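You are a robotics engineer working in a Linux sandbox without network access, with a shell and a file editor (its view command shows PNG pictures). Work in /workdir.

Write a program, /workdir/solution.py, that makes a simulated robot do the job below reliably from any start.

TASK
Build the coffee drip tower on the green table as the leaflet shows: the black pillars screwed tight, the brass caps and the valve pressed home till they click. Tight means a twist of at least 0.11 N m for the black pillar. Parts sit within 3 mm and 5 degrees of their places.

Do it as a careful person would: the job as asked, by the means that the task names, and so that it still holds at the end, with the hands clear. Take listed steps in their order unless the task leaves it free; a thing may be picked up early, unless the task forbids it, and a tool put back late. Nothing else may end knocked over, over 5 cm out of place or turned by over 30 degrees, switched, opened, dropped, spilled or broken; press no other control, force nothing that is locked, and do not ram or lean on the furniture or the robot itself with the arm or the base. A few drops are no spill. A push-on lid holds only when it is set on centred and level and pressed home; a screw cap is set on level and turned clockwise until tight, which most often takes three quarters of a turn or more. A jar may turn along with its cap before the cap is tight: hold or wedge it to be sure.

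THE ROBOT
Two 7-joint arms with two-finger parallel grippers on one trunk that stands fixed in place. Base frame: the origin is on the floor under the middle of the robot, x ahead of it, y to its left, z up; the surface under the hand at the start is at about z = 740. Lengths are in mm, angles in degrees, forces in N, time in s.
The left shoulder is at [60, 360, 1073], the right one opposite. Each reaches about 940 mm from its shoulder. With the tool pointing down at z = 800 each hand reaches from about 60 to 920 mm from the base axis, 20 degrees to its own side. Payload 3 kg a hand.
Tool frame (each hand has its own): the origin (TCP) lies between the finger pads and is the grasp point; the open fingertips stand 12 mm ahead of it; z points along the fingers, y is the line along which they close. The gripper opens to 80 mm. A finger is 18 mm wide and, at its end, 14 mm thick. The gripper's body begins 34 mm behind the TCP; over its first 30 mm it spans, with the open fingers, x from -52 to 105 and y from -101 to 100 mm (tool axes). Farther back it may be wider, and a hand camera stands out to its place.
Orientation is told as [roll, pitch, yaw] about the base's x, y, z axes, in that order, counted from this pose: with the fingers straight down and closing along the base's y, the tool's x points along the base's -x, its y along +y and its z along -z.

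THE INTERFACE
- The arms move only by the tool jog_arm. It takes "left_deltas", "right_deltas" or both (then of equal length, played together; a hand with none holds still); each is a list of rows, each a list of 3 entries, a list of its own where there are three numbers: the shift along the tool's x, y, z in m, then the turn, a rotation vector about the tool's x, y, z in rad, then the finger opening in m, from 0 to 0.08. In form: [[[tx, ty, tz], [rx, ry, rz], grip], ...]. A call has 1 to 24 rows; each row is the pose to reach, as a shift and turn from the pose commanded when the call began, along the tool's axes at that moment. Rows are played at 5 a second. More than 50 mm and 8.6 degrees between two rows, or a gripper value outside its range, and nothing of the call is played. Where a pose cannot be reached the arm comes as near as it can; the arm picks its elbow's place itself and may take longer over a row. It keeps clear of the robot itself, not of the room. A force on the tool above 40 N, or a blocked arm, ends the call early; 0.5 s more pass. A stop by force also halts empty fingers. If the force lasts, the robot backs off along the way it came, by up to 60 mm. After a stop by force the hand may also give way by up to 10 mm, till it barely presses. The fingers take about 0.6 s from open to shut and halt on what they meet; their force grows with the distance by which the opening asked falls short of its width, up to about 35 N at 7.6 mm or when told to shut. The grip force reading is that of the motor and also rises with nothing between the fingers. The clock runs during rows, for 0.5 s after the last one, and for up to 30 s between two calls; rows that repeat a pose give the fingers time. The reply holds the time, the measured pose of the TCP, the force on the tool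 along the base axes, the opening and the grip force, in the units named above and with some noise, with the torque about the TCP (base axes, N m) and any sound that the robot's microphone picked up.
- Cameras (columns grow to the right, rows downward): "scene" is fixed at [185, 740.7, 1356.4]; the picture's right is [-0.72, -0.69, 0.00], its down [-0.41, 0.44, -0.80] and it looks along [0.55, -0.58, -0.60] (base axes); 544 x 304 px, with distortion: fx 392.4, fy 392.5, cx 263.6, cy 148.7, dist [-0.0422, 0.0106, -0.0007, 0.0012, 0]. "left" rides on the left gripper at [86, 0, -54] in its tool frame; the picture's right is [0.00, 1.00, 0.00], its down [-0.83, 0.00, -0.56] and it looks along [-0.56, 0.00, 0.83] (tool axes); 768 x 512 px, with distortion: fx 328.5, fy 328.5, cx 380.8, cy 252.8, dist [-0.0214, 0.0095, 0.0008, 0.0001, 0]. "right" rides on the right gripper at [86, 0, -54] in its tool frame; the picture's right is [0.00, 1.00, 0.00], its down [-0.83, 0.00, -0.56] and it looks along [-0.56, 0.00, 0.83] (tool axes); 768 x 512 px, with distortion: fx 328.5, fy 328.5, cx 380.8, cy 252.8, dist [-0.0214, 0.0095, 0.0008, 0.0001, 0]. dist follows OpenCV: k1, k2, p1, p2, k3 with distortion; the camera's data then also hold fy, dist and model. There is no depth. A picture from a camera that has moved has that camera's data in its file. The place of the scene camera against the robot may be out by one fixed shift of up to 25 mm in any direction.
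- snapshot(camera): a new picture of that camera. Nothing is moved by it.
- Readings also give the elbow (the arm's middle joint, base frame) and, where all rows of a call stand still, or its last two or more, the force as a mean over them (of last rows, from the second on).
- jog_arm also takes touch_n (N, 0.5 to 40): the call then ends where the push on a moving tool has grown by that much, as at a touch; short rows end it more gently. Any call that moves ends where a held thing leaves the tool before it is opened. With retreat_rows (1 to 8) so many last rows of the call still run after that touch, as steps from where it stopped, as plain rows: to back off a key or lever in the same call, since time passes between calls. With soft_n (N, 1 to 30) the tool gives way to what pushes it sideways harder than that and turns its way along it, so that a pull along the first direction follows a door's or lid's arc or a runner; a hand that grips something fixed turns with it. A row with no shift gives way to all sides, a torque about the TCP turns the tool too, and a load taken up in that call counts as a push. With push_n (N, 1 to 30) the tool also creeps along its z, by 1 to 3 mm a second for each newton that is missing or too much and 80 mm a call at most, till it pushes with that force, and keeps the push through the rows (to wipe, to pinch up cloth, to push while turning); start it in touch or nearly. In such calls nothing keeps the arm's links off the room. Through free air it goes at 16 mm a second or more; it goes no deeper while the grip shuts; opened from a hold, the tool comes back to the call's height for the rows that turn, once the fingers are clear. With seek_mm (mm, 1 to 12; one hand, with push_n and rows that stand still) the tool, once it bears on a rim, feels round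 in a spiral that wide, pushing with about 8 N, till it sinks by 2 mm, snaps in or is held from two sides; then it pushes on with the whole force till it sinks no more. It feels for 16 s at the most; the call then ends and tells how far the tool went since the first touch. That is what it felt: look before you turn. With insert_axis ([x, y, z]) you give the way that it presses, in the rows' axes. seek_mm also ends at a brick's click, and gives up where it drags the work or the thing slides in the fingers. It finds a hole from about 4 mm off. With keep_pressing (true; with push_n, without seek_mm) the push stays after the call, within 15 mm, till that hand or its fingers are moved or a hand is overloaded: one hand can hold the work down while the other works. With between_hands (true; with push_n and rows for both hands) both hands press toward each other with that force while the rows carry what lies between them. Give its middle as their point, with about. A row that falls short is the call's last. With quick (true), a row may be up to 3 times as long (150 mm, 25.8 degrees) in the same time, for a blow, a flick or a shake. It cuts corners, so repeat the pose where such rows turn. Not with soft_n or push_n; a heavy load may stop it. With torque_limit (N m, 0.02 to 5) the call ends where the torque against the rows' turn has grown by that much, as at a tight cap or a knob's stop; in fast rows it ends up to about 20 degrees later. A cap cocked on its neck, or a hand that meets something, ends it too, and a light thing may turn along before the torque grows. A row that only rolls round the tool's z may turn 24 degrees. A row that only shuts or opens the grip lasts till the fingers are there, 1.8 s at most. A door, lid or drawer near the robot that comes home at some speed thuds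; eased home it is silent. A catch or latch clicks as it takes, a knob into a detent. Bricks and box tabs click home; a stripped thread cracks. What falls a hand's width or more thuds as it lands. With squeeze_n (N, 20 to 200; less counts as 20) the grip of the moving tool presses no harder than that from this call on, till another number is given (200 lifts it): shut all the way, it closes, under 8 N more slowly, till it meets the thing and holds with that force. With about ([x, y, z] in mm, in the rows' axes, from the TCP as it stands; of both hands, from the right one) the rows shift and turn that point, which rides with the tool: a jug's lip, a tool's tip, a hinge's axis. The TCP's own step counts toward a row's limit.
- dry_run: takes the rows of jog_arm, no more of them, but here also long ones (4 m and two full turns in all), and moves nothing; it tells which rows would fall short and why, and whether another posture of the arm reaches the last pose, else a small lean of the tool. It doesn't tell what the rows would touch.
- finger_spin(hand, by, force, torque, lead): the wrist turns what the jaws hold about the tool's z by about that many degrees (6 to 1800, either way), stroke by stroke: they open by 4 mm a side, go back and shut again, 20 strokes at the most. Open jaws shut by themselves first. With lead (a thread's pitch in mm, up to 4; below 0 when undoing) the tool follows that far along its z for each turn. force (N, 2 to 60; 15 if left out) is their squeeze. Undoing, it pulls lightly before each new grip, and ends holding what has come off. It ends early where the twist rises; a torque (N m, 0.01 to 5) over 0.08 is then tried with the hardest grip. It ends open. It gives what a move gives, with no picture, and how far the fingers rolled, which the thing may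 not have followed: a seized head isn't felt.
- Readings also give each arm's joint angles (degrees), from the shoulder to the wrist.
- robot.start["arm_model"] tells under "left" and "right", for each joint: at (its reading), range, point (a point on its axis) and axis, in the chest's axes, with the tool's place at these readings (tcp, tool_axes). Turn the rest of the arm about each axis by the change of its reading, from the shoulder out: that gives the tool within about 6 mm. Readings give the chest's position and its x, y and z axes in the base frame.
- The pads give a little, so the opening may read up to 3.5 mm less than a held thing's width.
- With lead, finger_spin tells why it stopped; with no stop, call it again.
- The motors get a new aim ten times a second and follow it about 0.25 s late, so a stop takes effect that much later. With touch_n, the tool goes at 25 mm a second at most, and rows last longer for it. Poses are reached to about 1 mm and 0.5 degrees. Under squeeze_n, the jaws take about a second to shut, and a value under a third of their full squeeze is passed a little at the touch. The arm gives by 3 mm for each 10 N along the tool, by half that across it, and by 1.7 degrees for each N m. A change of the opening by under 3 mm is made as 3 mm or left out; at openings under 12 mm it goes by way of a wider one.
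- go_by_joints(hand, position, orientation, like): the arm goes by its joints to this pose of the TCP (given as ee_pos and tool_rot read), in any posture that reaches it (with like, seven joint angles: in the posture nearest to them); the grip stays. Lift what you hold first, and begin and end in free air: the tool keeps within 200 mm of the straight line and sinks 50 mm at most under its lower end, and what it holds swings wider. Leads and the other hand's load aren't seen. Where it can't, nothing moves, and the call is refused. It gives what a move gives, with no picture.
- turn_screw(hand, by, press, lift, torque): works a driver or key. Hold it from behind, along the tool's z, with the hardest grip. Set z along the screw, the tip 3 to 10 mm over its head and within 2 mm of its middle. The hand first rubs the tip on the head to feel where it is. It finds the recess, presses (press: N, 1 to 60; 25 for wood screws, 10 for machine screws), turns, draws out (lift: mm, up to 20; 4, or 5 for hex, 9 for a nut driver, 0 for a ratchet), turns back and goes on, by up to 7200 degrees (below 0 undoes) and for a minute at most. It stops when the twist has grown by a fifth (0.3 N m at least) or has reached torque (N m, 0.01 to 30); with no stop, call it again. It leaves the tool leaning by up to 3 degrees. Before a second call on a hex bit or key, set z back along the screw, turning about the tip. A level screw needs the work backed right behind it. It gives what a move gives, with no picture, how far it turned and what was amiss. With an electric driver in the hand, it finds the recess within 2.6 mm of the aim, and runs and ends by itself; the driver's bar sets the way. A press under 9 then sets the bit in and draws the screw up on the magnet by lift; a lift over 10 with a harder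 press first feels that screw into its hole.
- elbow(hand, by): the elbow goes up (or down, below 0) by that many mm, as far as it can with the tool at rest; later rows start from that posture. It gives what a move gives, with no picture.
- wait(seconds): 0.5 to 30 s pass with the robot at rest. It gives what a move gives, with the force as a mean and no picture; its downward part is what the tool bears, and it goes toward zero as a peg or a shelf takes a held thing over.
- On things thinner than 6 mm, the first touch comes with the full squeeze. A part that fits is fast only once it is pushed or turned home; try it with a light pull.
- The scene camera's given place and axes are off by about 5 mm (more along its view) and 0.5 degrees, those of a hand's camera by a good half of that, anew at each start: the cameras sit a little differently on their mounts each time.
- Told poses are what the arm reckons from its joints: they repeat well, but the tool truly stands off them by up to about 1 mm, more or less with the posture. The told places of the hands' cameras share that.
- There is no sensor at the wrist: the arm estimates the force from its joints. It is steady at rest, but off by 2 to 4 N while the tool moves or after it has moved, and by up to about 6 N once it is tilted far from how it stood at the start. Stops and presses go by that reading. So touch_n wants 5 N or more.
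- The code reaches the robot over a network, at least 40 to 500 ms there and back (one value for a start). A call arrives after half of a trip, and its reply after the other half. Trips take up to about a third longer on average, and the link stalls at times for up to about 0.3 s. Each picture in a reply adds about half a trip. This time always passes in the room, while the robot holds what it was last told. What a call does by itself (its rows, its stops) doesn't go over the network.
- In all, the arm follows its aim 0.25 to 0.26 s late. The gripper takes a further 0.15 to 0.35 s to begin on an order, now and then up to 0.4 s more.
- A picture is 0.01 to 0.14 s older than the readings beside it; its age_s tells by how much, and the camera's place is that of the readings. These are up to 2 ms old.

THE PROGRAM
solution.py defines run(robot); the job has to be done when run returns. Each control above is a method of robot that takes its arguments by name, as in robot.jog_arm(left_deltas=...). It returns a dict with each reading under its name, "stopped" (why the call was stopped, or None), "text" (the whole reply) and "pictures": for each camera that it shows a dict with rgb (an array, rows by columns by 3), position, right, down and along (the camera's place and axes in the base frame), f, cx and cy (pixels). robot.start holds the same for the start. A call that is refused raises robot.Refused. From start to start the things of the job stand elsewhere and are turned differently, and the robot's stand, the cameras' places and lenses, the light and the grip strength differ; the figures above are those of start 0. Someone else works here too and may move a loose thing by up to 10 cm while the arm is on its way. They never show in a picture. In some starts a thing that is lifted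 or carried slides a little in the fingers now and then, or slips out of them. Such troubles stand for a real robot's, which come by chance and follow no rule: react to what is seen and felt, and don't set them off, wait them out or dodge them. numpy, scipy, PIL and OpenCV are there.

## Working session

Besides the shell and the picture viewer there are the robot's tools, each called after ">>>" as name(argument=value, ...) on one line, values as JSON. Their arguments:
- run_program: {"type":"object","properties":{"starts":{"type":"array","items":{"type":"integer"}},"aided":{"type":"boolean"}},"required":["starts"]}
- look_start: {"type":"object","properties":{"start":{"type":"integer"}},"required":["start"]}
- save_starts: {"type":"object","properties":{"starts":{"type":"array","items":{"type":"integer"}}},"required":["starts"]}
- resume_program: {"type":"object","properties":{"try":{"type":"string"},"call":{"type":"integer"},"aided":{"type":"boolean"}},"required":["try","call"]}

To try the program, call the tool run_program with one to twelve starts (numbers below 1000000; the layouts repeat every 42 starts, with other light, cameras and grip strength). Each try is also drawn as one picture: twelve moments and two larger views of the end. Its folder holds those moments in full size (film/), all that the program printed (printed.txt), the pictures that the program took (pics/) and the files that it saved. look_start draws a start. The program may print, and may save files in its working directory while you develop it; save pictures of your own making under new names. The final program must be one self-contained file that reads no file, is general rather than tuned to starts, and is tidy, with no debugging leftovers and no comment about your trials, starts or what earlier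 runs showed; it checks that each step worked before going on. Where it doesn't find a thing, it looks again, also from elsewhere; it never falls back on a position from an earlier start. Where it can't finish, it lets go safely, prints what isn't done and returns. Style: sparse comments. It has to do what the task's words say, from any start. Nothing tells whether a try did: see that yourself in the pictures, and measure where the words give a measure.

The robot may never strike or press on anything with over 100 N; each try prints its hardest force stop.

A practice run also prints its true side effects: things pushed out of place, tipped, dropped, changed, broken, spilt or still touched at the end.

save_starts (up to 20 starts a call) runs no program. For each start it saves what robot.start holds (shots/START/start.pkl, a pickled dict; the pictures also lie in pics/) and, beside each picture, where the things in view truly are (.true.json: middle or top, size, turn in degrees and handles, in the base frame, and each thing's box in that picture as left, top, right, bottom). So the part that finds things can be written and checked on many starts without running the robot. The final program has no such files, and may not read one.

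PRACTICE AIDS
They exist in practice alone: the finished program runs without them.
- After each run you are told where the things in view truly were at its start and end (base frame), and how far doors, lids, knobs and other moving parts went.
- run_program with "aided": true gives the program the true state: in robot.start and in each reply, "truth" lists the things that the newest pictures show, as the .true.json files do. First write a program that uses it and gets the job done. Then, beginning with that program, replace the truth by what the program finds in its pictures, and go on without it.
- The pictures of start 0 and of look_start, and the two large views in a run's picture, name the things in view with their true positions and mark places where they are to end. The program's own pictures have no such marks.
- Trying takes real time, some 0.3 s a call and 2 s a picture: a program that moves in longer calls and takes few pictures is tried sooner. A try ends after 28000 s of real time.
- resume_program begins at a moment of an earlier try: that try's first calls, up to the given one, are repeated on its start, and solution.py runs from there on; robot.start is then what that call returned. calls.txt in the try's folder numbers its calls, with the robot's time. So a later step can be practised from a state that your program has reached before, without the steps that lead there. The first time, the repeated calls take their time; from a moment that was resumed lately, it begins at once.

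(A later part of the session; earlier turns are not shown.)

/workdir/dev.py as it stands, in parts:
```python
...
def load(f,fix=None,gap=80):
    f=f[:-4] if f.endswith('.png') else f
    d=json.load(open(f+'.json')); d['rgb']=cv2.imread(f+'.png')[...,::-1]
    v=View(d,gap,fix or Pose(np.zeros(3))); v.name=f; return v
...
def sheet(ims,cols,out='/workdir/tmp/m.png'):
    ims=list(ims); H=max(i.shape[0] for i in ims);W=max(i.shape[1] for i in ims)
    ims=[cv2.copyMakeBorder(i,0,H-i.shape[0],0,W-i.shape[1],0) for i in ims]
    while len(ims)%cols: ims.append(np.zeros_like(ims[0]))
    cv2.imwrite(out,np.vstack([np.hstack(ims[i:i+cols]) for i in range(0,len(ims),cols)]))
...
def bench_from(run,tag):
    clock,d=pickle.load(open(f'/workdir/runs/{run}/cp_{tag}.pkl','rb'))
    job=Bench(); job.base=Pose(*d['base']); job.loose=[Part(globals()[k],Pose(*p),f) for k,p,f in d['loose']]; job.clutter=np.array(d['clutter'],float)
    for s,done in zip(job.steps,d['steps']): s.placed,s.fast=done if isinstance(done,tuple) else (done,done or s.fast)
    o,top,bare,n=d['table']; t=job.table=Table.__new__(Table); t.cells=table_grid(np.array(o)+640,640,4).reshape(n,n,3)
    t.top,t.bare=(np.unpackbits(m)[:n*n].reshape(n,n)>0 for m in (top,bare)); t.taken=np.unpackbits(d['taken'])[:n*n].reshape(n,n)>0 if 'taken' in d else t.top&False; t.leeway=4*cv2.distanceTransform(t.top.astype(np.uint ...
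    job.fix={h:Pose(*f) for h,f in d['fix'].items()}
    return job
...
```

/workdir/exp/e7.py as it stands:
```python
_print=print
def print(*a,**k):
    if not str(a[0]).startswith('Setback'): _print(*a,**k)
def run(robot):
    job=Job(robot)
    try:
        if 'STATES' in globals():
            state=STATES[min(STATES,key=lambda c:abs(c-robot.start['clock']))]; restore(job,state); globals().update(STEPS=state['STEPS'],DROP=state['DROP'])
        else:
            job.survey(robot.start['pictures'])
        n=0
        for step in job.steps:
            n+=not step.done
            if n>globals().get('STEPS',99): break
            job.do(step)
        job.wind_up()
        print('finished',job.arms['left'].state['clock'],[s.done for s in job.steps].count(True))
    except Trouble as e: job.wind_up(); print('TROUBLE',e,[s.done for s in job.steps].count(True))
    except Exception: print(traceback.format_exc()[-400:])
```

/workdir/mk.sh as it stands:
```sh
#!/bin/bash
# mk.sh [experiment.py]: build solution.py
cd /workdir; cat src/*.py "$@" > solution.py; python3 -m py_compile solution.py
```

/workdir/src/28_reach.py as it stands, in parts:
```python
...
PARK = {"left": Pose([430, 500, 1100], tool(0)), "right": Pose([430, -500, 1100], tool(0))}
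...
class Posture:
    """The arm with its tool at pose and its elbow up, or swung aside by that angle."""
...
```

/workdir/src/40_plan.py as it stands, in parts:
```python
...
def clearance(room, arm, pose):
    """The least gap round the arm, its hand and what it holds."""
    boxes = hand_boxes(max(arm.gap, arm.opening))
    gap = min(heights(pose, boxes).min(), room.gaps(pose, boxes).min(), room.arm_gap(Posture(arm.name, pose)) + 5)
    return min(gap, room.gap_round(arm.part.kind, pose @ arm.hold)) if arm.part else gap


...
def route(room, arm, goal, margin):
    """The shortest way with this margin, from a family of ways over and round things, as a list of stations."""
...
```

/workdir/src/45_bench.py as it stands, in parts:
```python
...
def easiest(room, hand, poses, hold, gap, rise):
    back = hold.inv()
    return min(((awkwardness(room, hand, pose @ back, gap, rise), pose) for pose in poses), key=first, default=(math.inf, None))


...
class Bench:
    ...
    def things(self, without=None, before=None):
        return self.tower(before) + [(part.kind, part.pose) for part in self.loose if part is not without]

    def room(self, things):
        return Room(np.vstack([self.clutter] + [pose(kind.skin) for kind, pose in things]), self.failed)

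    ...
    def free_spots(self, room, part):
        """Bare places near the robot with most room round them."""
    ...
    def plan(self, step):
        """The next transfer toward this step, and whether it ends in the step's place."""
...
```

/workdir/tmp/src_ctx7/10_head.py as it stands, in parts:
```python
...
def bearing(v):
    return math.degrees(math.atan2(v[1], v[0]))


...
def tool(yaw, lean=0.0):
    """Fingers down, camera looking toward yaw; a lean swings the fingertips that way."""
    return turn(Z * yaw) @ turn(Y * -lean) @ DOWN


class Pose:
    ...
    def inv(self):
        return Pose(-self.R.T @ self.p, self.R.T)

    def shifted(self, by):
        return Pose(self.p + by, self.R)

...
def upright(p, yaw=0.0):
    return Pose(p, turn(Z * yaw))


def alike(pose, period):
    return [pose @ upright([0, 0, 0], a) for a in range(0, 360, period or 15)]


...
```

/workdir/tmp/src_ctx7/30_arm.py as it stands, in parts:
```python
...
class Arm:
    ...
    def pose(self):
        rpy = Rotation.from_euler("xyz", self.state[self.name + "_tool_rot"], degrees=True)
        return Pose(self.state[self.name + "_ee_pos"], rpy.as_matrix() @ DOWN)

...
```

View /workdir/runs/052_start106/film.png

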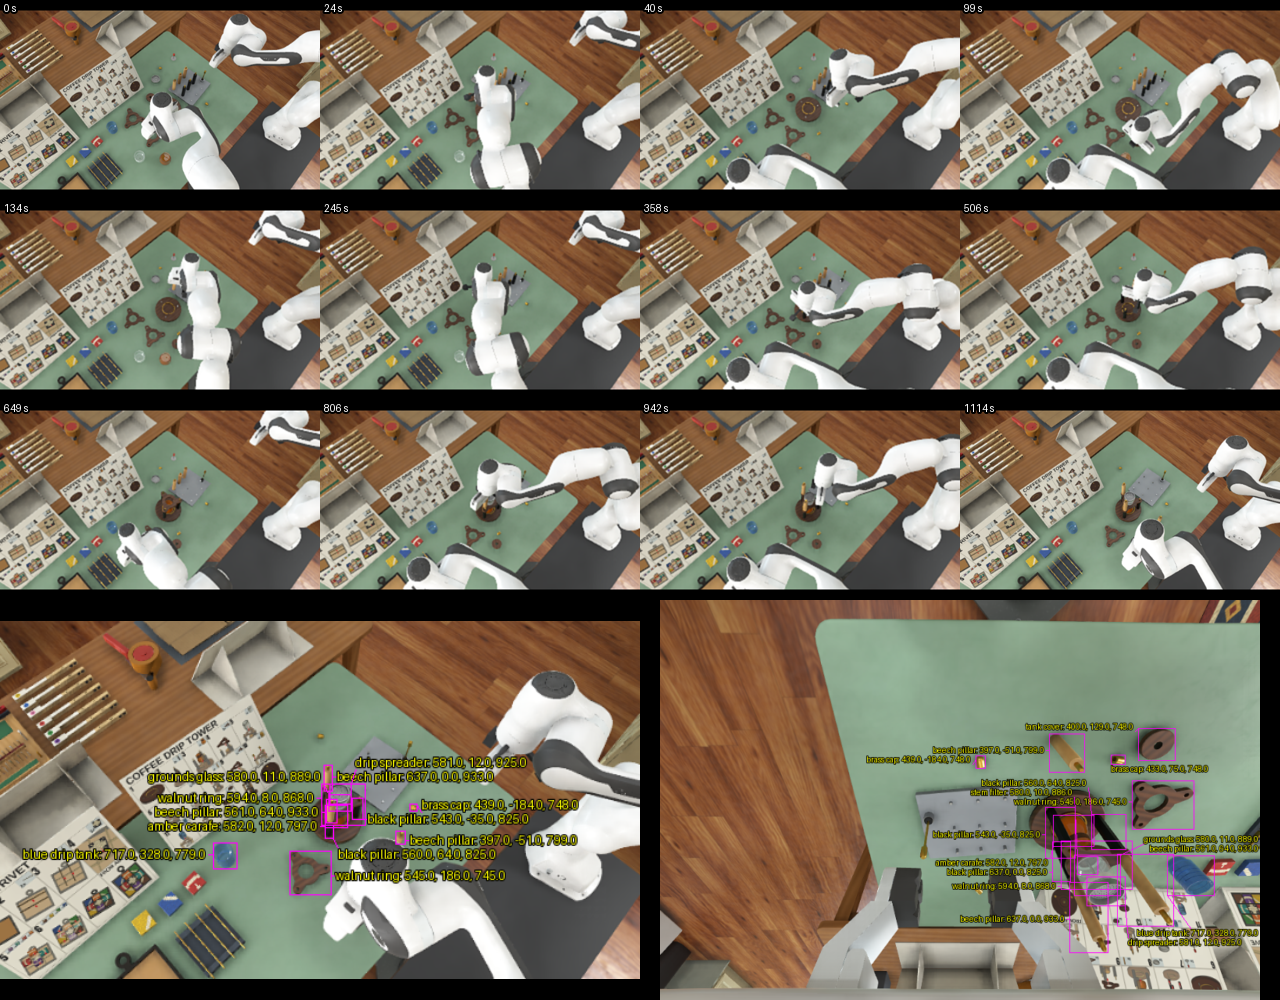

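```bash
cd /workdir && python3 - <<'E'
exec(open('/workdir/dev.py').read())
ims=[]
for n in (245,253,265,267,274,280,306,331):
    v=load(f'runs/052_start106/pics/{n}_right.png'); print(n,v.tool.p,v.tool.axis,round(bearing(v.tool.R[:,1])-90))
    ims.append(np.ascontiguousarray(v.rgb[::-1,::-1,::-1][100:460,204:564]))
sheet(ims,4)
E
```

```text
245 [ 659.9  -170.44  907.09] [-0.  0. -1.] 75
253 [ 563.18   65.2  1015.45] [ 0.  0. -1.] 5
265 [ 563.26   65.15 1022.23] [ 0.01 -0.01 -1.  ] 5
267 [ 667.44 -224.12  904.81] [ 0.    0.01 -1.  ] 0
274 [ 545.1   -34.02 1015.42] [ 0.  0. -1.] 35
280 [ 548.52  -31.41 1011.82] [-0. -0. -1.] 35
306 [ 548.61  -33.15 1012.09] [ 0.02  0.02 -1.  ] 35
331 [ 548.54  -32.76 1011.39] [ 0.02  0.02 -1.  ] 36
```

View /workdir/tmp/m.png

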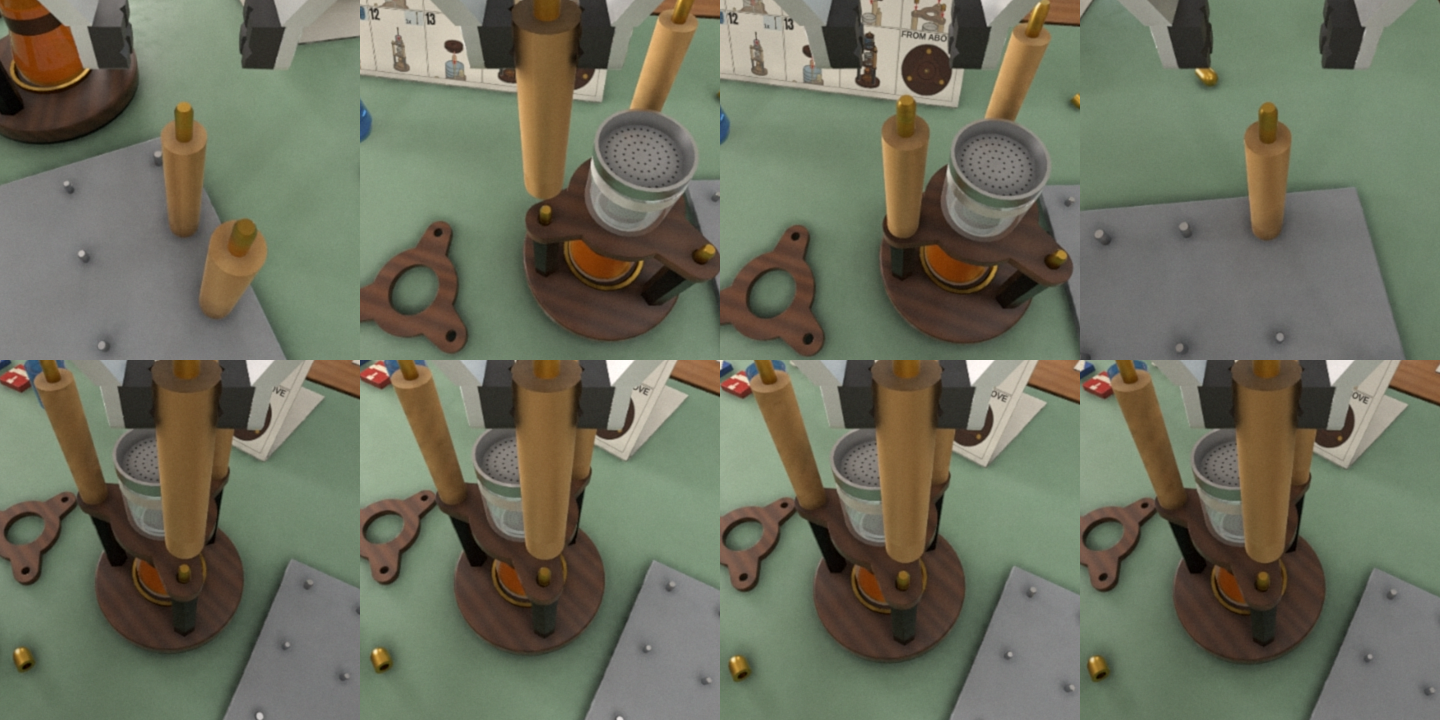

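```bash
cd /workdir && ./mk.sh exp/util.py exp/hooks.py exp/e7.py
```

```text
(no output)
```

>>> run_program(starts=[106,109], aided=true)

```text
start 106: the program ran to its end; ended at 1039 s after 318 calls; force stops 0; side effects: none; picture: runs/053_start106/film.png
truly, at the start (base frame, mm): beech pillar middle [653.0, -116.0, 811.0], turned -84.0 degrees; beech pillar middle [658.0, -170.0, 811.0], turned -84.0 degrees; beech pillar middle [664.0, -225.0, 811.0], turned -84.0 degrees; walnut ring middle [545.0, 186.0, 745.0], turned -98.0 degrees; walnut ring middle [703.0, 194.0, 745.0], turned -111.0 degrees; amber carafe middle [387.0, 236.0, 774.0], turned 15.0 degrees; grounds glass middle [489.0, 330.0, 774.0], turned 90.0 degrees; blue drip tank middle [717.0, 328.0, 779.0], turned -133.0 degrees; stem filter middle [815.0, -288.0, 766.0], turned 23.0 degrees; drip spreader middle [781.0, -84.0, 748.0], turned -121.0 degrees; tank cover middle [712.0, 29.0, 748.0], turned -107.0 degrees; black pillar middle [583.0, -123.0, 814.0], turned -84.0 degrees; brass cap middle [433.0, 75.0, 748.0], turned 75.0 degrees; black pillar middle [589.0, -178.0, 814.0], turned -84.0 degrees; brass cap middle [439.0, -184.0, 748.0], turned -168.0 degrees; black pillar middle [595.0, -232.0, 814.0], turned -84.0 degrees
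truly, at the end (base frame, mm): beech pillar middle [638.0, 3.0, 933.0], turned -112.0 degrees; beech pillar middle [396.0, -346.0, 799.0], turned -160.0 degrees; beech pillar middle [664.0, -225.0, 811.0], turned -84.0 degrees; walnut ring middle [545.0, 186.0, 745.0], turned -98.0 degrees; walnut ring middle [596.0, 12.0, 868.0], turned -103.0 degrees; amber carafe middle [582.0, 17.0, 797.0], turned 3.0 degrees; grounds glass middle [582.0, 16.0, 889.0], turned 76.0 degrees; blue drip tank middle [717.0, 328.0, 779.0], turned -133.0 degrees; stem filter middle [582.0, 16.0, 886.0], turned 55.0 degrees; drip spreader middle [583.0, 16.0, 925.0], turned -164.0 degrees; tank cover middle [399.0, 129.0, 748.0], turned -32.0 degrees; black pillar middle [638.0, 2.0, 825.0], turned -71.0 degrees; brass cap middle [433.0, 75.0, 748.0], turned 75.0 degrees; black pillar middle [542.0, -28.0, 825.0], turned -55.0 degrees; brass cap middle [439.0, -184.0, 748.0], turned -168.0 degrees; black pillar middle [564.0, 70.0, 825.0], turned -145.0 degrees
TROUBLE gave up on the beech pillar 10

start 109: the program ran to its end; ended at 1363 s after 430 calls; force stops 0; side effects: none; picture: runs/053_start109/film.png
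truly, at the start (base frame, mm): beech pillar middle [539.0, -192.0, 811.0], turned -70.0 degrees; beech pillar middle [558.0, -244.0, 811.0], turned -70.0 degrees; beech pillar middle [577.0, -296.0, 811.0], turned -70.0 degrees; walnut ring middle [417.0, 150.0, 745.0], turned 165.0 degrees; walnut ring middle [704.0, 195.0, 745.0], turned 83.0 degrees; amber carafe middle [427.0, 297.0, 774.0], turned -41.0 degrees; grounds glass middle [575.0, 230.0, 774.0], turned -68.0 degrees; blue drip tank middle [608.0, 348.0, 779.0], turned -93.0 degrees; stem filter middle [432.0, -56.0, 766.0], turned -33.0 degrees; drip spreader middle [721.0, -3.0, 748.0], turned 114.0 degrees; tank cover middle [734.0, -323.0, 748.0], turned 54.0 degrees; black pillar middle [474.0, -216.0, 814.0], turned -70.0 degrees; brass cap middle [775.0, -67.0, 748.0], turned 129.0 degrees; black pillar middle [492.0, -268.0, 814.0], turned -70.0 degrees; brass cap middle [797.0, -213.0, 748.0], turned 132.0 degrees; black pillar middle [511.0, -319.0, 814.0], turned -70.0 degrees
truly, at the end (base frame, mm): beech pillar middle [552.0, 18.0, 932.0], turned -79.0 degrees; beech pillar middle [537.0, -81.0, 932.0], turned -41.0 degrees; walnut ring middle [564.0, -47.0, 868.0], turned 142.0 degrees; walnut ring middle [568.0, -22.0, 978.0], turned 21.0 degrees; amber carafe middle [574.0, -35.0, 797.0], turned 40.0 degrees; grounds glass middle [574.0, -36.0, 889.0], turned -62.0 degrees; blue drip tank middle [574.0, -37.0, 1004.0], turned -113.0 degrees; stem filter middle [573.0, -36.0, 885.0], turned -71.0 degrees; drip spreader middle [574.0, -37.0, 924.0], turned 117.0 degrees; tank cover middle [574.0, -36.0, 1044.0], turned 56.0 degrees; black pillar middle [631.0, -44.0, 825.0],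 turned -67.0 degrees; brass cap middle [630.0, -45.0, 993.0], turned -67.0 degrees; black pillar middle [552.0, 19.0, 825.0], turned -68.0 degrees; brass cap middle [537.0, -81.0, 993.0], turned -23.0 degrees; black pillar middle [537.0, -81.0, 825.0], turned -53.0 degrees; brass cap middle [551.0, 18.0, 993.0], turned 22.0 degrees
finished 1362.6 19
```

```bash
cd /workdir; awk '/PLAN beech/{f=1} f' runs/053_start106/log.txt | cut -c1-250 | head -75
```

```text
PLAN beech pillar right cost 2.1 pick [ 653.9 -115.5  811.1] 60/-0 put 32/-0 4.7s
  likeness 0.77 [ 653.6 -115.4  811.1] T[653.0, -116.0, 811.0] tilt 0 d035
  took: moved [-0.3  0.2  0. ] gap 19.8 hold [-0.8  0.  -0.7] [0. 0. 0.]
  hold [ 2.1 -0.2 -2.7] [-0.2 -0.3  0. ] score 0.77 gap 19.8 [638.3   2.5 982.7] tilt 0.6 T[638.0, 2.0, 982.0] tilt 0 d036
  tower [582.5  15.1] -12.6 guides [-0.1  0.3] 0.0 score 0.65 0.66 d037
    [jog_arm right 766s] touch z 982.1 F [0.4 0.8 1.8] gap 19.8
  hold [0.1 0.  0.1] [-0.   0.2 -0. ] score 0.78 gap 19.8 [640.2   3.9 979.2] tilt 0.2 T[640.0, 4.0, 979.0] tilt 1 d038
  tower [582.3  15.2] -12.5 guides [-0.2  0.4] 0.0 score 0.63 0.67 d039
    [jog_arm right 776s] touch z 968.2 F [ 0.5 -0.2  1. ] gap 19.8
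  inserted: short 2.7
  seat 0.76 [0.1 0.1] base [582.4  15.6] -12.4 T[638.0, 3.0, 933.0] tilt 0 d040
== checkpoint 10 clock 780.2 wall 750
PLAN beech pillar right cost 2.2 pick [ 659.6 -170.5  811.1] 75/-0 put 3/-0 3.5s
  likeness 0.77 [ 659.5 -170.   811.1] T[658.0, -170.0, 811.0] tilt 0 d041
  took: moved [-0.1  0.5  0. ] gap 19.9 hold [-0.2  0.  -0.1] [0. 0. 0.]
  hold [ 0.8 -0.2 -1.8] [-0.9  0.6 -0. ] score 0.77 gap 19.9 [566.1  71.2 980.3] tilt 0.9 T[565.0, 71.0, 981.0] tilt 0 d042
  tower [582.6  15.1] -12.4 guides [ 0.  -0.1] -0.0 score 0.69 0.70 d043
    [jog_arm right 809s] touch z 983.0 F [0.2 0.9 2. ] gap 19.9
  hold [ 1.2 -0.  -0.9] [ 0.1 -0.4  0. ] score 0.80 gap 19.9 [566.1  70.5 979.7] tilt 0.5 T[566.0, 70.0, 979.0] tilt 1 d044
  tower [582.6  15.2] -12.4 guides [ 0.1 -0.1] -0.0 score 0.68 0.68 d045
    [jog_arm right 817s] touch z 983.0 F [0.2 1.3 1.5] gap 19.9
  hold [-0.   0.   0.2] [ 0.1  0.2 -0. ] score 0.79 gap 19.9 [565.9  70.9 979.1] tilt 0.2 T[565.0, 71.0, 979.0] tilt 0 d046
  tower [582.6  15.1] -12.4 guides [-0.  -0.1] -0.0 score 0.68 0.69 d047
    [jog_arm right 825s] touch z 982.9 F [-0.1  1.6  2.8] gap 19.9
  hold [-0.  -0.   0.2] [ 0.  -0.1  0. ] score 0.79 gap 19.9 [568.4  70.8 979.3] tilt 0.3 T[568.0, 70.0, 979.0] tilt 0 d048
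  tower [582.7  15.2] -12.4 guides [ 0.1 -0. ] -0.0 score 0.67 0.66 d049
    [jog_arm right 833s] touch z 982.8 F [1.1 0.3 1.5] gap 19.9
  hold [0.  0.  0.3] [ 0.1  0.3 -0. ] score 0.79 gap 19.9 [566.6  70.8 979.1] tilt 0.6 T[566.0, 71.0, 978.0] tilt 1 d050
  tower [582.6  15. ] -12.4 guides [ 0. -0.] -0.0 score 0.68 0.68 d051
    [jog_arm right 841s] touch z 982.7 F [0.1 0.3 2.3] gap 19.9
  hold [-0.  -0.   0.3] [ 0. -0. -0.] score 0.80 gap 19.9 [567.1  72.5 979.2] tilt 0.2 T[567.0, 72.0, 979.0] tilt 0 d052
  tower [582.7  15.2] -12.4 guides [0. 0.] -0.0 score 0.67 0.67 d053
    [jog_arm right 849s] touch z 982.9 F [0.4 0.4 1.4] gap 19.9
  hold [-0.  -0.   0.4] [ 0.1  0.1 -0. ] score 0.80 gap 19.9 [567.   69.5 979.2] tilt 0.2 T[567.0, 69.0, 979.0] tilt 0 d054
  tower [582.4  15.2] -12.4 guides [ 0.1 -0.1] -0.0 score 0.67 0.68 d055
    [jog_arm right 860s] touch z 968.9 F [-0.5  0.9  2. ] gap 19.9
  hold [ 0.  -0.   0.4] [ 0.   0.1 -0. ] score 0.80 gap 19.9 [564.2  69.8 979. ] tilt 0.1 T[564.0, 70.0, 979.0] tilt 0 d056
  tower [582.4  14.9] -12.4 guides [ 0.  -0.1] -0.0 score 0.67 0.68 d057
    [jog_arm right 868s] touch z 983.0 F [0.2 0.7 2.7] gap 19.9
  hold [-0.   0.   0.4] [ 0.  -0.1  0. ] score 0.80 gap 19.9 [569.5  70.  978.5] tilt 0.2 T[569.0, 70.0, 978.0] tilt 0 d058
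  tower [582.6  15.3] -12.4 guides [ 0.1 -0.1] -0.0 score 0.67 0.68 d059
    [jog_arm right 878s] touch z 969.1 F [0.5 1.1 2.1] gap 19.9
  hold [0.  0.  0.5] [ 0.2  0.6 -0. ] score 0.80 gap 19.9 [565.5  71.5 978.9] tilt 0.8 T[565.0, 71.0, 978.0] tilt 1 d060
  tower [582.5  15.3] -12.4 guides [ 0.1 -0. ] -0.0 score 0.67 0.67 d061
    [jog_arm right 887s] touch z 982.8 F [ 1.1 -0.3  2.1] gap 19.9
  hold [-0.1 -0.   0.6] [-0. -0.  0.] score 0.80 gap 19.9 [567.6  69.8 979.3] tilt 0.3 T[567.0, 70.0, 979.0] tilt 0 d062
  tower [582.6  15.2] -12.5 guides [ 0. -0.] -0.0 score 0.67 0.68 d063
    [jog_arm right 897s] touch z 968.9 F [-0.9  0.2  1.8] gap 19.9
  hold [-0.   0.   0.6] [-0.   0.3  0. ] score 0.79 gap 19.9 [565.   69.4 979.2] tilt 0.4 T[564.0, 69.0, 979.0] tilt 0 d064
  tower [582.6  15.3] -12.4 guides [ 0.1 -0. ] -0.0 score 0.67 0.68 d065
    [jog_arm right 906s] touch z 982.9 F [ 0.9 -0.2  1.5] gap 19.9
!! TROUBLE the beech pillar does not go into its place
  travel failed the right arm did not get there: it fell short [400.6 -44.1 882.3] [401.2 -43.9 882.8] [-0.1  0.2 -0.2] [28.6, 5.2, 14.0, 145.4, -4.2, 28.1, 16.3] model [372.  29.   1. -14.] [ 140.6 -285.2 1380.5] [146.1, -291.0, 1379.9]
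!! TROUBLE the right arm did not get there: it fell short
  travel failed the right arm did not get there: it fell short [401.3 -43.5 882.9] [400.6 -43.4 882.8] [-0.   0.1 -0. ] [26.0, 5.3, 16.4, 145.3, -2.8, 28.1, -15.3] model [372.  28.   0.  17.] [ 140.4 -285.3 1380.6] [147.2, -292.0, 1380.0]
!! TROUBLE the right arm did not get there: it fell short
  travel failed the right arm did not get there: it fell short [401.1 -44.4 882.6] [401.5 -44.6 882.8] [-0.3 -0.1  0.4] [30.4, 5.4, 12.2, 144.7, -5.1, 29.5, 46.6] model [374.  29.   3. -45.] [ 141.  -284.9 1380.3] [146.0, -289.0, 1380.0]
!! TROUBLE the right arm did not get there: it fell short
  travel failed the right arm did not get there: it fell short [ 659.1 -170.5  895.6] [ 659.8 -168.6  894.8] [ 0.1  0.1 -0.6] [5.1, 26.4, 13.0, 110.5, -6.6, 42.8, -52.9] model [538.  43.   2.  59.] [ 263.  -296.  1320.7] [269.9, -322.9, 1320.2]
!! TROUBLE the right arm did not get there: it fell short
  travel failed the right arm did not get there: it fell short [400.4 -46.3 881.8] [401.4 -45.4 882.8] [-0.1 -0.   0.6] [34.3, 5.4, 8.3, 144.7, -4.7, 30.0, 76.2] model [376.  30.   3. -76.] [ 141.4 -284.4 1380.1] [145.0, -287.9, 1380.0]
!! TROUBLE the right arm did not get there: it fell short
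  travel failed the right arm did not get there: it fell short [400.4 -43.8 882.4] [399.9 -43.2 882.8] [-0.   0.1 -0.4] [24.7, 5.4, 17.7, 145.3, -1.5, 28.3, -46.0] model [372.  29.   2.  49.] [ 140.5 -285.2 1380.6] [147.2, -292.1, 1380.0]
!! TROUBLE the right arm did not get there: it fell short
  travel failed the right arm did not get there: it fell short [399.3 -42.3 883. ] [399.1 -43.5 882.8] [-0. -0. -0.] [22.3, 5.5, 20.2, 144.8, -1.0, 29.3, -76.7] model [374.  30.   3.  80.] [ 140.8 -285.  1380.5] [148.9, -293.1, 1380.0]
!! TROUBLE the right arm did not get there: it fell short
  travel failed the right arm did not get there: it fell short [ 660.6 -171.3  895.1] [ 660.7 -171.   894.8] [-0.1  0.1 -0.1] [29.1, 26.8, -12.1, 109.6, 5.5, 43.9, 59.5] model [541.  44.   2. -64.] [ 263.7 -294.8 1319.8] [256.0, -271.0, 1319.1]
!! TROUBLE the right arm did not get there: it fell short
  travel failed the right arm did not get there: it fell short [400.7 -44.9 883.3] [400.9 -46.  882.8] [-0.1 -0.2  0.1] [48.3, 5.5, -5.2, 144.0, -1.2, 31.3, 104.0] model [ 378.   31.    3. -105.] [ 141.9 -284.1 1379.9] [139.9, -282.0, 1380.1]
!! TROUBLE the right arm did not get there: it fell short
  travel failed the right arm did not get there: it fell short [398.1 -43.9 883. ] [398.6 -44.1 882.8] [-0.2 -0.  -0.3] [40.1, 5.1, 2.7, 144.7, 2.6, 30.1, -109.2] model [376.  31.   3. 110.] [ 141.3 -284.7 1380.2] [142.0, -285.9, 1380.0]
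!! TROUBLE the right arm did not get there: it fell short
  travel failed the right arm did not get there: it fell short [ 658.9 -168.5  894.7] [ 658.4 -169.1  894.8] [ 0.2 -0.2  0.1] [28.8, 27.1, -12.1, 108.9, 9.4, 45.4, -123.7] model [543.  45.   2. 119.] [ 264.5 -295.8 1319.4] [257.1, -270.9, 1318.1]
!! TROUBLE the right arm did not get there: it fell short
  travel failed the right arm did not get there: it fell short [398.1 -45.5 883.3] [398.5 -44.9 882.8] [-0.1  0.2  0.1] [39.5, 5.2, 3.1, 144.2, 2.1, 31.6, -139.3] model [378.  32.   2. 139.] [ 141.8 -284.3 1380. ] [142.0, -286.1, 1379.8]
```

```bash
cd /workdir && sed -n 1,62p src/20_vision.py | cut -c1-170; cat runs/052_start109/pics/$(ls runs/052_start109/pics | grep json | tail -1); echo; tail -32 runs/052_start109/calls.txt | awk '{printf "%s:%s:%s ",$1,$2,$4}'; ls runs/052_start109/pics | grep png | tail -8 | tr '\n' ' '
```

```text
# ---------------------------------------------------------------- pictures

class View:
    """A hand camera's picture; fix is the camera's true pose in the frame of its told pose."""

    def __init__(self, picture, gap, fix):
        self.rgb = np.ascontiguousarray(picture["rgb"], np.uint8)
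        u, _, vt = np.linalg.svd(np.array([picture[k] for k in ("right", "down", "along")], float).T)
        self.told = Pose(picture["position"], u @ vt)
        self.K = np.array([[picture["f"], 0, picture["cx"]], [0, picture.get("fy", picture["f"]), picture["cy"]], [0, 0, 1]])
        self.lens = np.array(picture.get("dist", np.zeros(5)), float)
        self.tool = self.told @ Pose(LENS, MOUNT).inv()
        self.gap = gap
        self.correct(fix)
        self._clear = self._tensor = self._colours = None

    def correct(self, fix):
        self.cam = self.told @ fix

    def forget_fingers(self):
        self._clear = None

    def shrunk(self, by):
        """The same view with fewer pixels, in which edges are found from farther off."""
        small = copy.copy(self)
        size = (self.rgb.shape[1] // by, self.rgb.shape[0] // by)
        small.rgb = cv2.resize(self.rgb[:size[1] * by, :size[0] * by], size, interpolation=cv2.INTER_AREA)
        small.K = np.array([[1, 0, (1 - by) / 2], [0, 1, (1 - by) / 2], [0, 0, by]]) @ self.K / by
        small._clear = np.pad(self.clear[by::by, by::by][:size[1] - 2, :size[0] - 2], 1)
        small._tensor = small._colours = None
        return small

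    def project(self, points):
        q = (np.asarray(points, float) - self.cam.p) @ self.cam.R
        depth = np.maximum(q[..., 2], 1.0)
        x, y = np.clip(q[..., 0] / depth, -3, 3), np.clip(q[..., 1] / depth, -3, 3)
        k1, k2, p1, p2, k3 = self.lens
        r = x * x + y * y
        radial = 1 + r * (k1 + r * (k2 + r * k3))
        u = self.K[0, 0] * (x * radial + 2 * p1 * x * y + p2 * (r + 2 * x * x)) + self.K[0, 2]
        v = self.K[1, 1] * (y * radial + p1 * (r + 2 * y * y) + 2 * p2 * x * y) + self.K[1, 2]
        return np.where(q[..., 2:] > 1, np.stack([u, v], -1), -1e3)

    def rays(self, pixels):
        flat = cv2.undistortPoints(np.asarray(pixels, float).reshape(-1, 1, 2), self.K, self.lens)[:, 0]
        return unit(np.c_[flat, np.ones(len(flat))]) @ self.cam.R.T

    def on_plane(self, pixels, z):
        rays = self.rays(pixels)
        return self.cam.p + rays * ((z - self.cam.p[2]) / np.minimum(rays[:, 2:], -1e-3))

    @property
    def clear(self):
        """1 where the hand's own fingers do not hide the scene."""
        if self._clear is None:
            mask = np.ones(self.rgb.shape[:2], np.uint8)
            for side in (-1, 1):
                for near, far in zip(FINGER, FINGER[1:]):
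                    corners = [(x * w, side * (self.gap / 2 + y), z) for z, w, *ys in (near, far) for y in ys for x in (-1, 1)]
                    cv2.fillConvexPoly(mask, cv2.convexHull(self.project(self.tool(corners)).astype(np.int32)), 0)
            mask[int(self.project(self.tool([17, 0, -34]))[1]):] = 0
            self._clear = cv2.erode(mask, np.ones((9, 9), np.uint8), borderValue=0)
{"position": [813.9, -230.5, 912.9], "right": [-0.7148, -0.6993, 0.0036], "down": [-0.6961, 0.711, -0.0999], "along": [0.0674, -0.0739, -0.995], "f": 328.5, "cx": 380.8, "cy": 252.8, "fy": 328.5, "dist": [-0.0214, 0.0095, 0.0008, 0.0001, 0], "model": "radial", "age_s": 0.035}
378:1266.2:jog_arm 379:1267.3:jog_arm 380:1267.7:snapshot 381:1269.3:jog_arm 382:1270.8:jog_arm 383:1274.5:jog_arm 384:1278.0:jog_arm 385:1279.7:jog_arm 386:1281.3:jog_arm 387:1282.3:jog_arm 388:1282.7:snapshot 389:1289.6:jog_arm 390:1291.5:jog_arm 391:1297.2:jog_arm 392:1297.6:snapshot 393:1299.3:jog_arm 394:1301.7:jog_arm 395:1303.2:jog_arm 396:1304.9:jog_arm 397:1307.0:jog_arm 398:1338.0:jog_arm 399:1345.8:jog_arm 400:1346.9:jog_arm 401:1349.1:jog_arm 402:1351.8:jog_arm 403:1353.4:jog_arm 404:1355.1:jog_arm 405:1356.1:jog_arm 406:1362.3:jog_arm 407:1365.2:jog_arm 408:1367.3:elbow 409:1370.2:jog_arm 375_right.png 383_right.png 390_left.png 395_right.png 413_left.png 422_left.png 430_left.png 434_right.png 
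```

View /workdir/runs/052_start109/film.png

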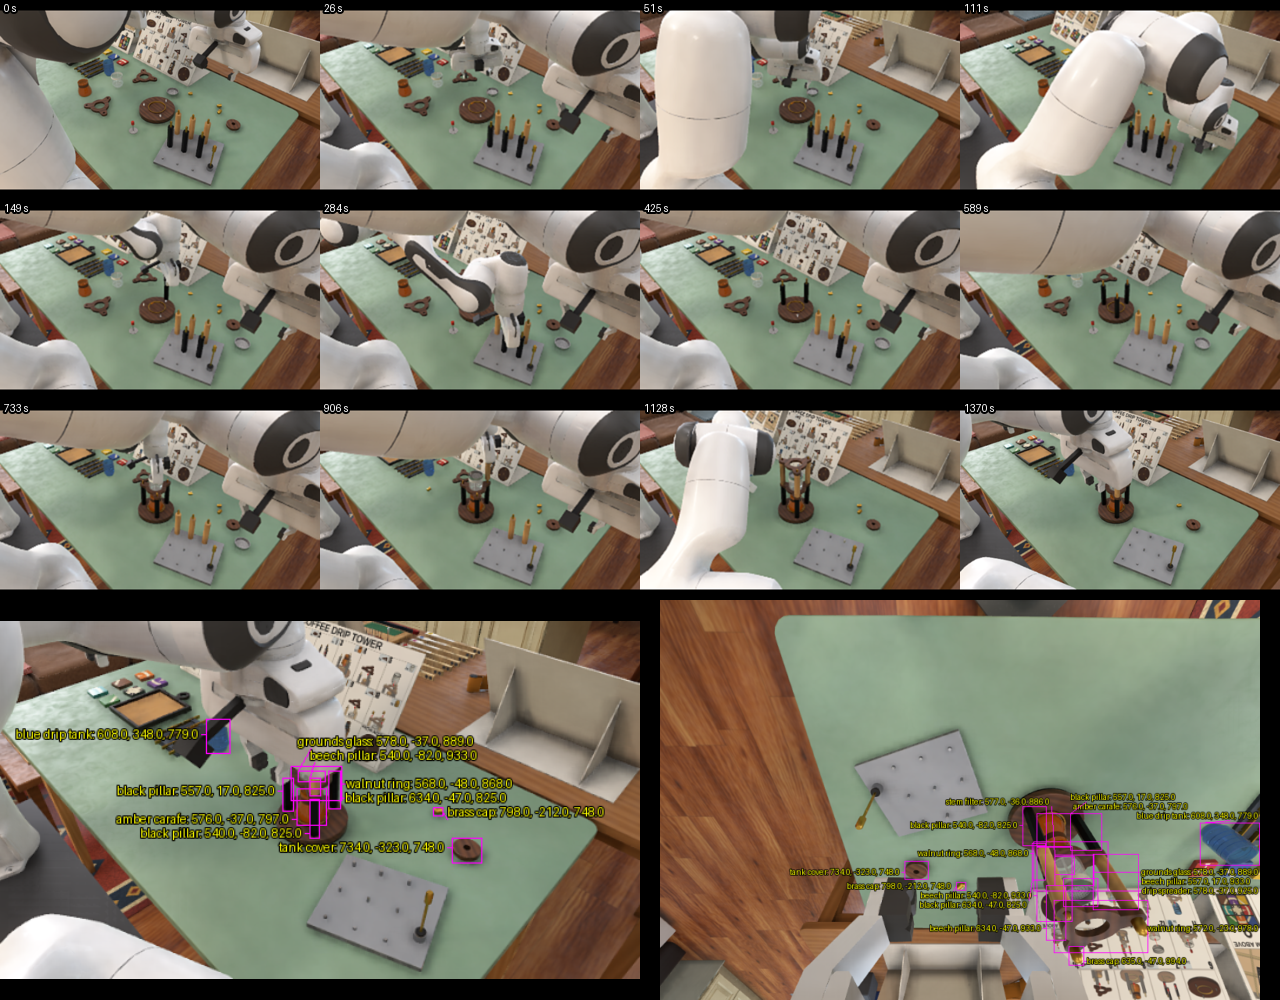

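```bash
cd /workdir && grep -n "PLAN brass\|checkpoint\|TROUBLE" runs/053_start109/log.txt | cut -c1-150 | tail -22; python3 - <<'E'
exec(open('/workdir/dev.py').read())
v=load('runs/052_start109/pics/434_right.png'); P=Posture('right',v.tool); print(v.tool.p,v.tool.axis,v.tool.R[:,1],P.span,P.bend,P.roll,P.spin,P.excess)
E
```

```text
75:== checkpoint 07 clock 711.5 wall 674
85:== checkpoint 08 clock 752.7 wall 707
94:== checkpoint 09 clock 790.9 wall 740
95:PLAN brass cap right cost 19.6 pick [774.8 -67.6 748. ] 69/10 stage [468.6 199.  749.9] 90/10 8.2s
100:== checkpoint 10 clock 832.8 wall 774
109:== checkpoint 11 clock 876.8 wall 815
118:== checkpoint 12 clock 911.3 wall 851
127:== checkpoint 13 clock 945.9 wall 887
136:== checkpoint 14 clock 986.8 wall 931
137:PLAN brass cap right cost 11.3 pick [460. 204. 748.] 150/-34 put 127/67 0.5s
148:== checkpoint 15 clock 1035.6 wall 996
149:PLAN brass cap right cost 13.5 pick [ 762.4 -237.7  748. ] 5/0 stage [400.   95.1 749.9] 90/0 10.0s
154:== checkpoint 16 clock 1084.6 wall 1044
155:PLAN brass cap left cost 11.1 pick [400.   85.1 748. ] -90/-34 put -143/67 0.4s
166:== checkpoint 17 clock 1127.8 wall 1109
167:PLAN brass cap right cost 12.6 pick [ 796.6 -213.5  748. ] 134/-40 put 157/61 0.2s
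177:== checkpoint 18 clock 1175.8 wall 1169
180:!! TROUBLE the drip tank is not where it was
193:== checkpoint 19 clock 1245.0 wall 1236
202:== checkpoint 20 clock 1282.4 wall 1291
207:== checkpoint 21 clock 1302.7 wall 1343
216:== checkpoint 22 clock 1348.6 wall 1399
[ 791.72 -208.32  816.1 ] [ 0.45 -0.46 -0.77] [-0.71 -0.7   0.  ] 624.6735341641286 40.38382624361069 61.14705280051147 71.27800553488788 -26.38382624361069
```

```bash
cd /workdir && cat > tmp/t26.py <<'E'
exec(open('/workdir/dev.py').read())
job=bench_from('053_start109','17')
job.base=upright([577,-37.3,740],-9.7)
step=[s for s in job.steps if not s.done][0]
tr,final=job.plan(step); print(tr.cost,tr.hand,final)
class A: pass
a=A(); a.name=tr.hand; a.part=tr.part; a.hold=tr.hold; a.gap=15; a.opening=0; g=tr.start@tr.hold.inv()
job.loose.remove(tr.part); room=job.room(job.things())
goal=(tr.end@tr.hold.inv()).shifted(Z*step.rise)
for up in (40,60):
    a.pose=g.shifted(Z*up); print(a.pose.p,clearance(room,a,a.pose),clearance(room,a,goal),Posture(a.name,goal).excess)
    t=time.time()
    for G in (goal,PARK[a.name]):
        for m in (22,11):
            w=route(room,a,G,m); print(m,w and [s.p for s in w],'%.1f'%(time.time()-t))
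part=tr.part
spots = [upright(spot, yaw) for spot in job.free_spots(room, part) for yaw in range(0, 360, 30)]
for i in range(6):
    cost,end=easiest(room,a.name,[s@part.at_origin for s in spots]+alike(part.pose,360),a.hold,24,50); G=end@a.hold.inv(); job.failed.append((a.name,G))
    w=route(room,a,G.shifted(Z*50),11); print(cost,end.p,w and len(w))
E
python3 tmp/t26.py
```

```text
12.976152355273472 right True
[ 791.72 -208.51  796.18] 19.950789327938338 16.0 -48.45815160929651
22 None 2.7
11 [array([ 723.17, -222.7 ,  976.18]), array([ 548.46,  -85.84, 1023.47])] 3.2
22 None 4.9
11 [array([ 430., -500., 1100.])] 5.1
[ 791.72 -208.51  816.18] 18.462003326791653 16.0 -48.45815160929651
22 None 3.0
11 [array([ 723.17, -222.7 ,  996.18]), array([ 548.46,  -85.84, 1023.47])] 3.5
22 None 5.2
11 [array([ 430., -500., 1100.])] 5.4
1.7745123976973367 [400.    42.74 749.94] 3
2.0036491694249126 [434.98 164.07 749.94] 3
2.0502512133096458 [404.98  44.07 749.94] 3
2.3121193048363615 [ 404.98 -105.93  749.94] 3
2.3846893693580395 [395.02  44.07 749.94] 3
2.405990649851221 [438.63 167.72 749.94] 3
```

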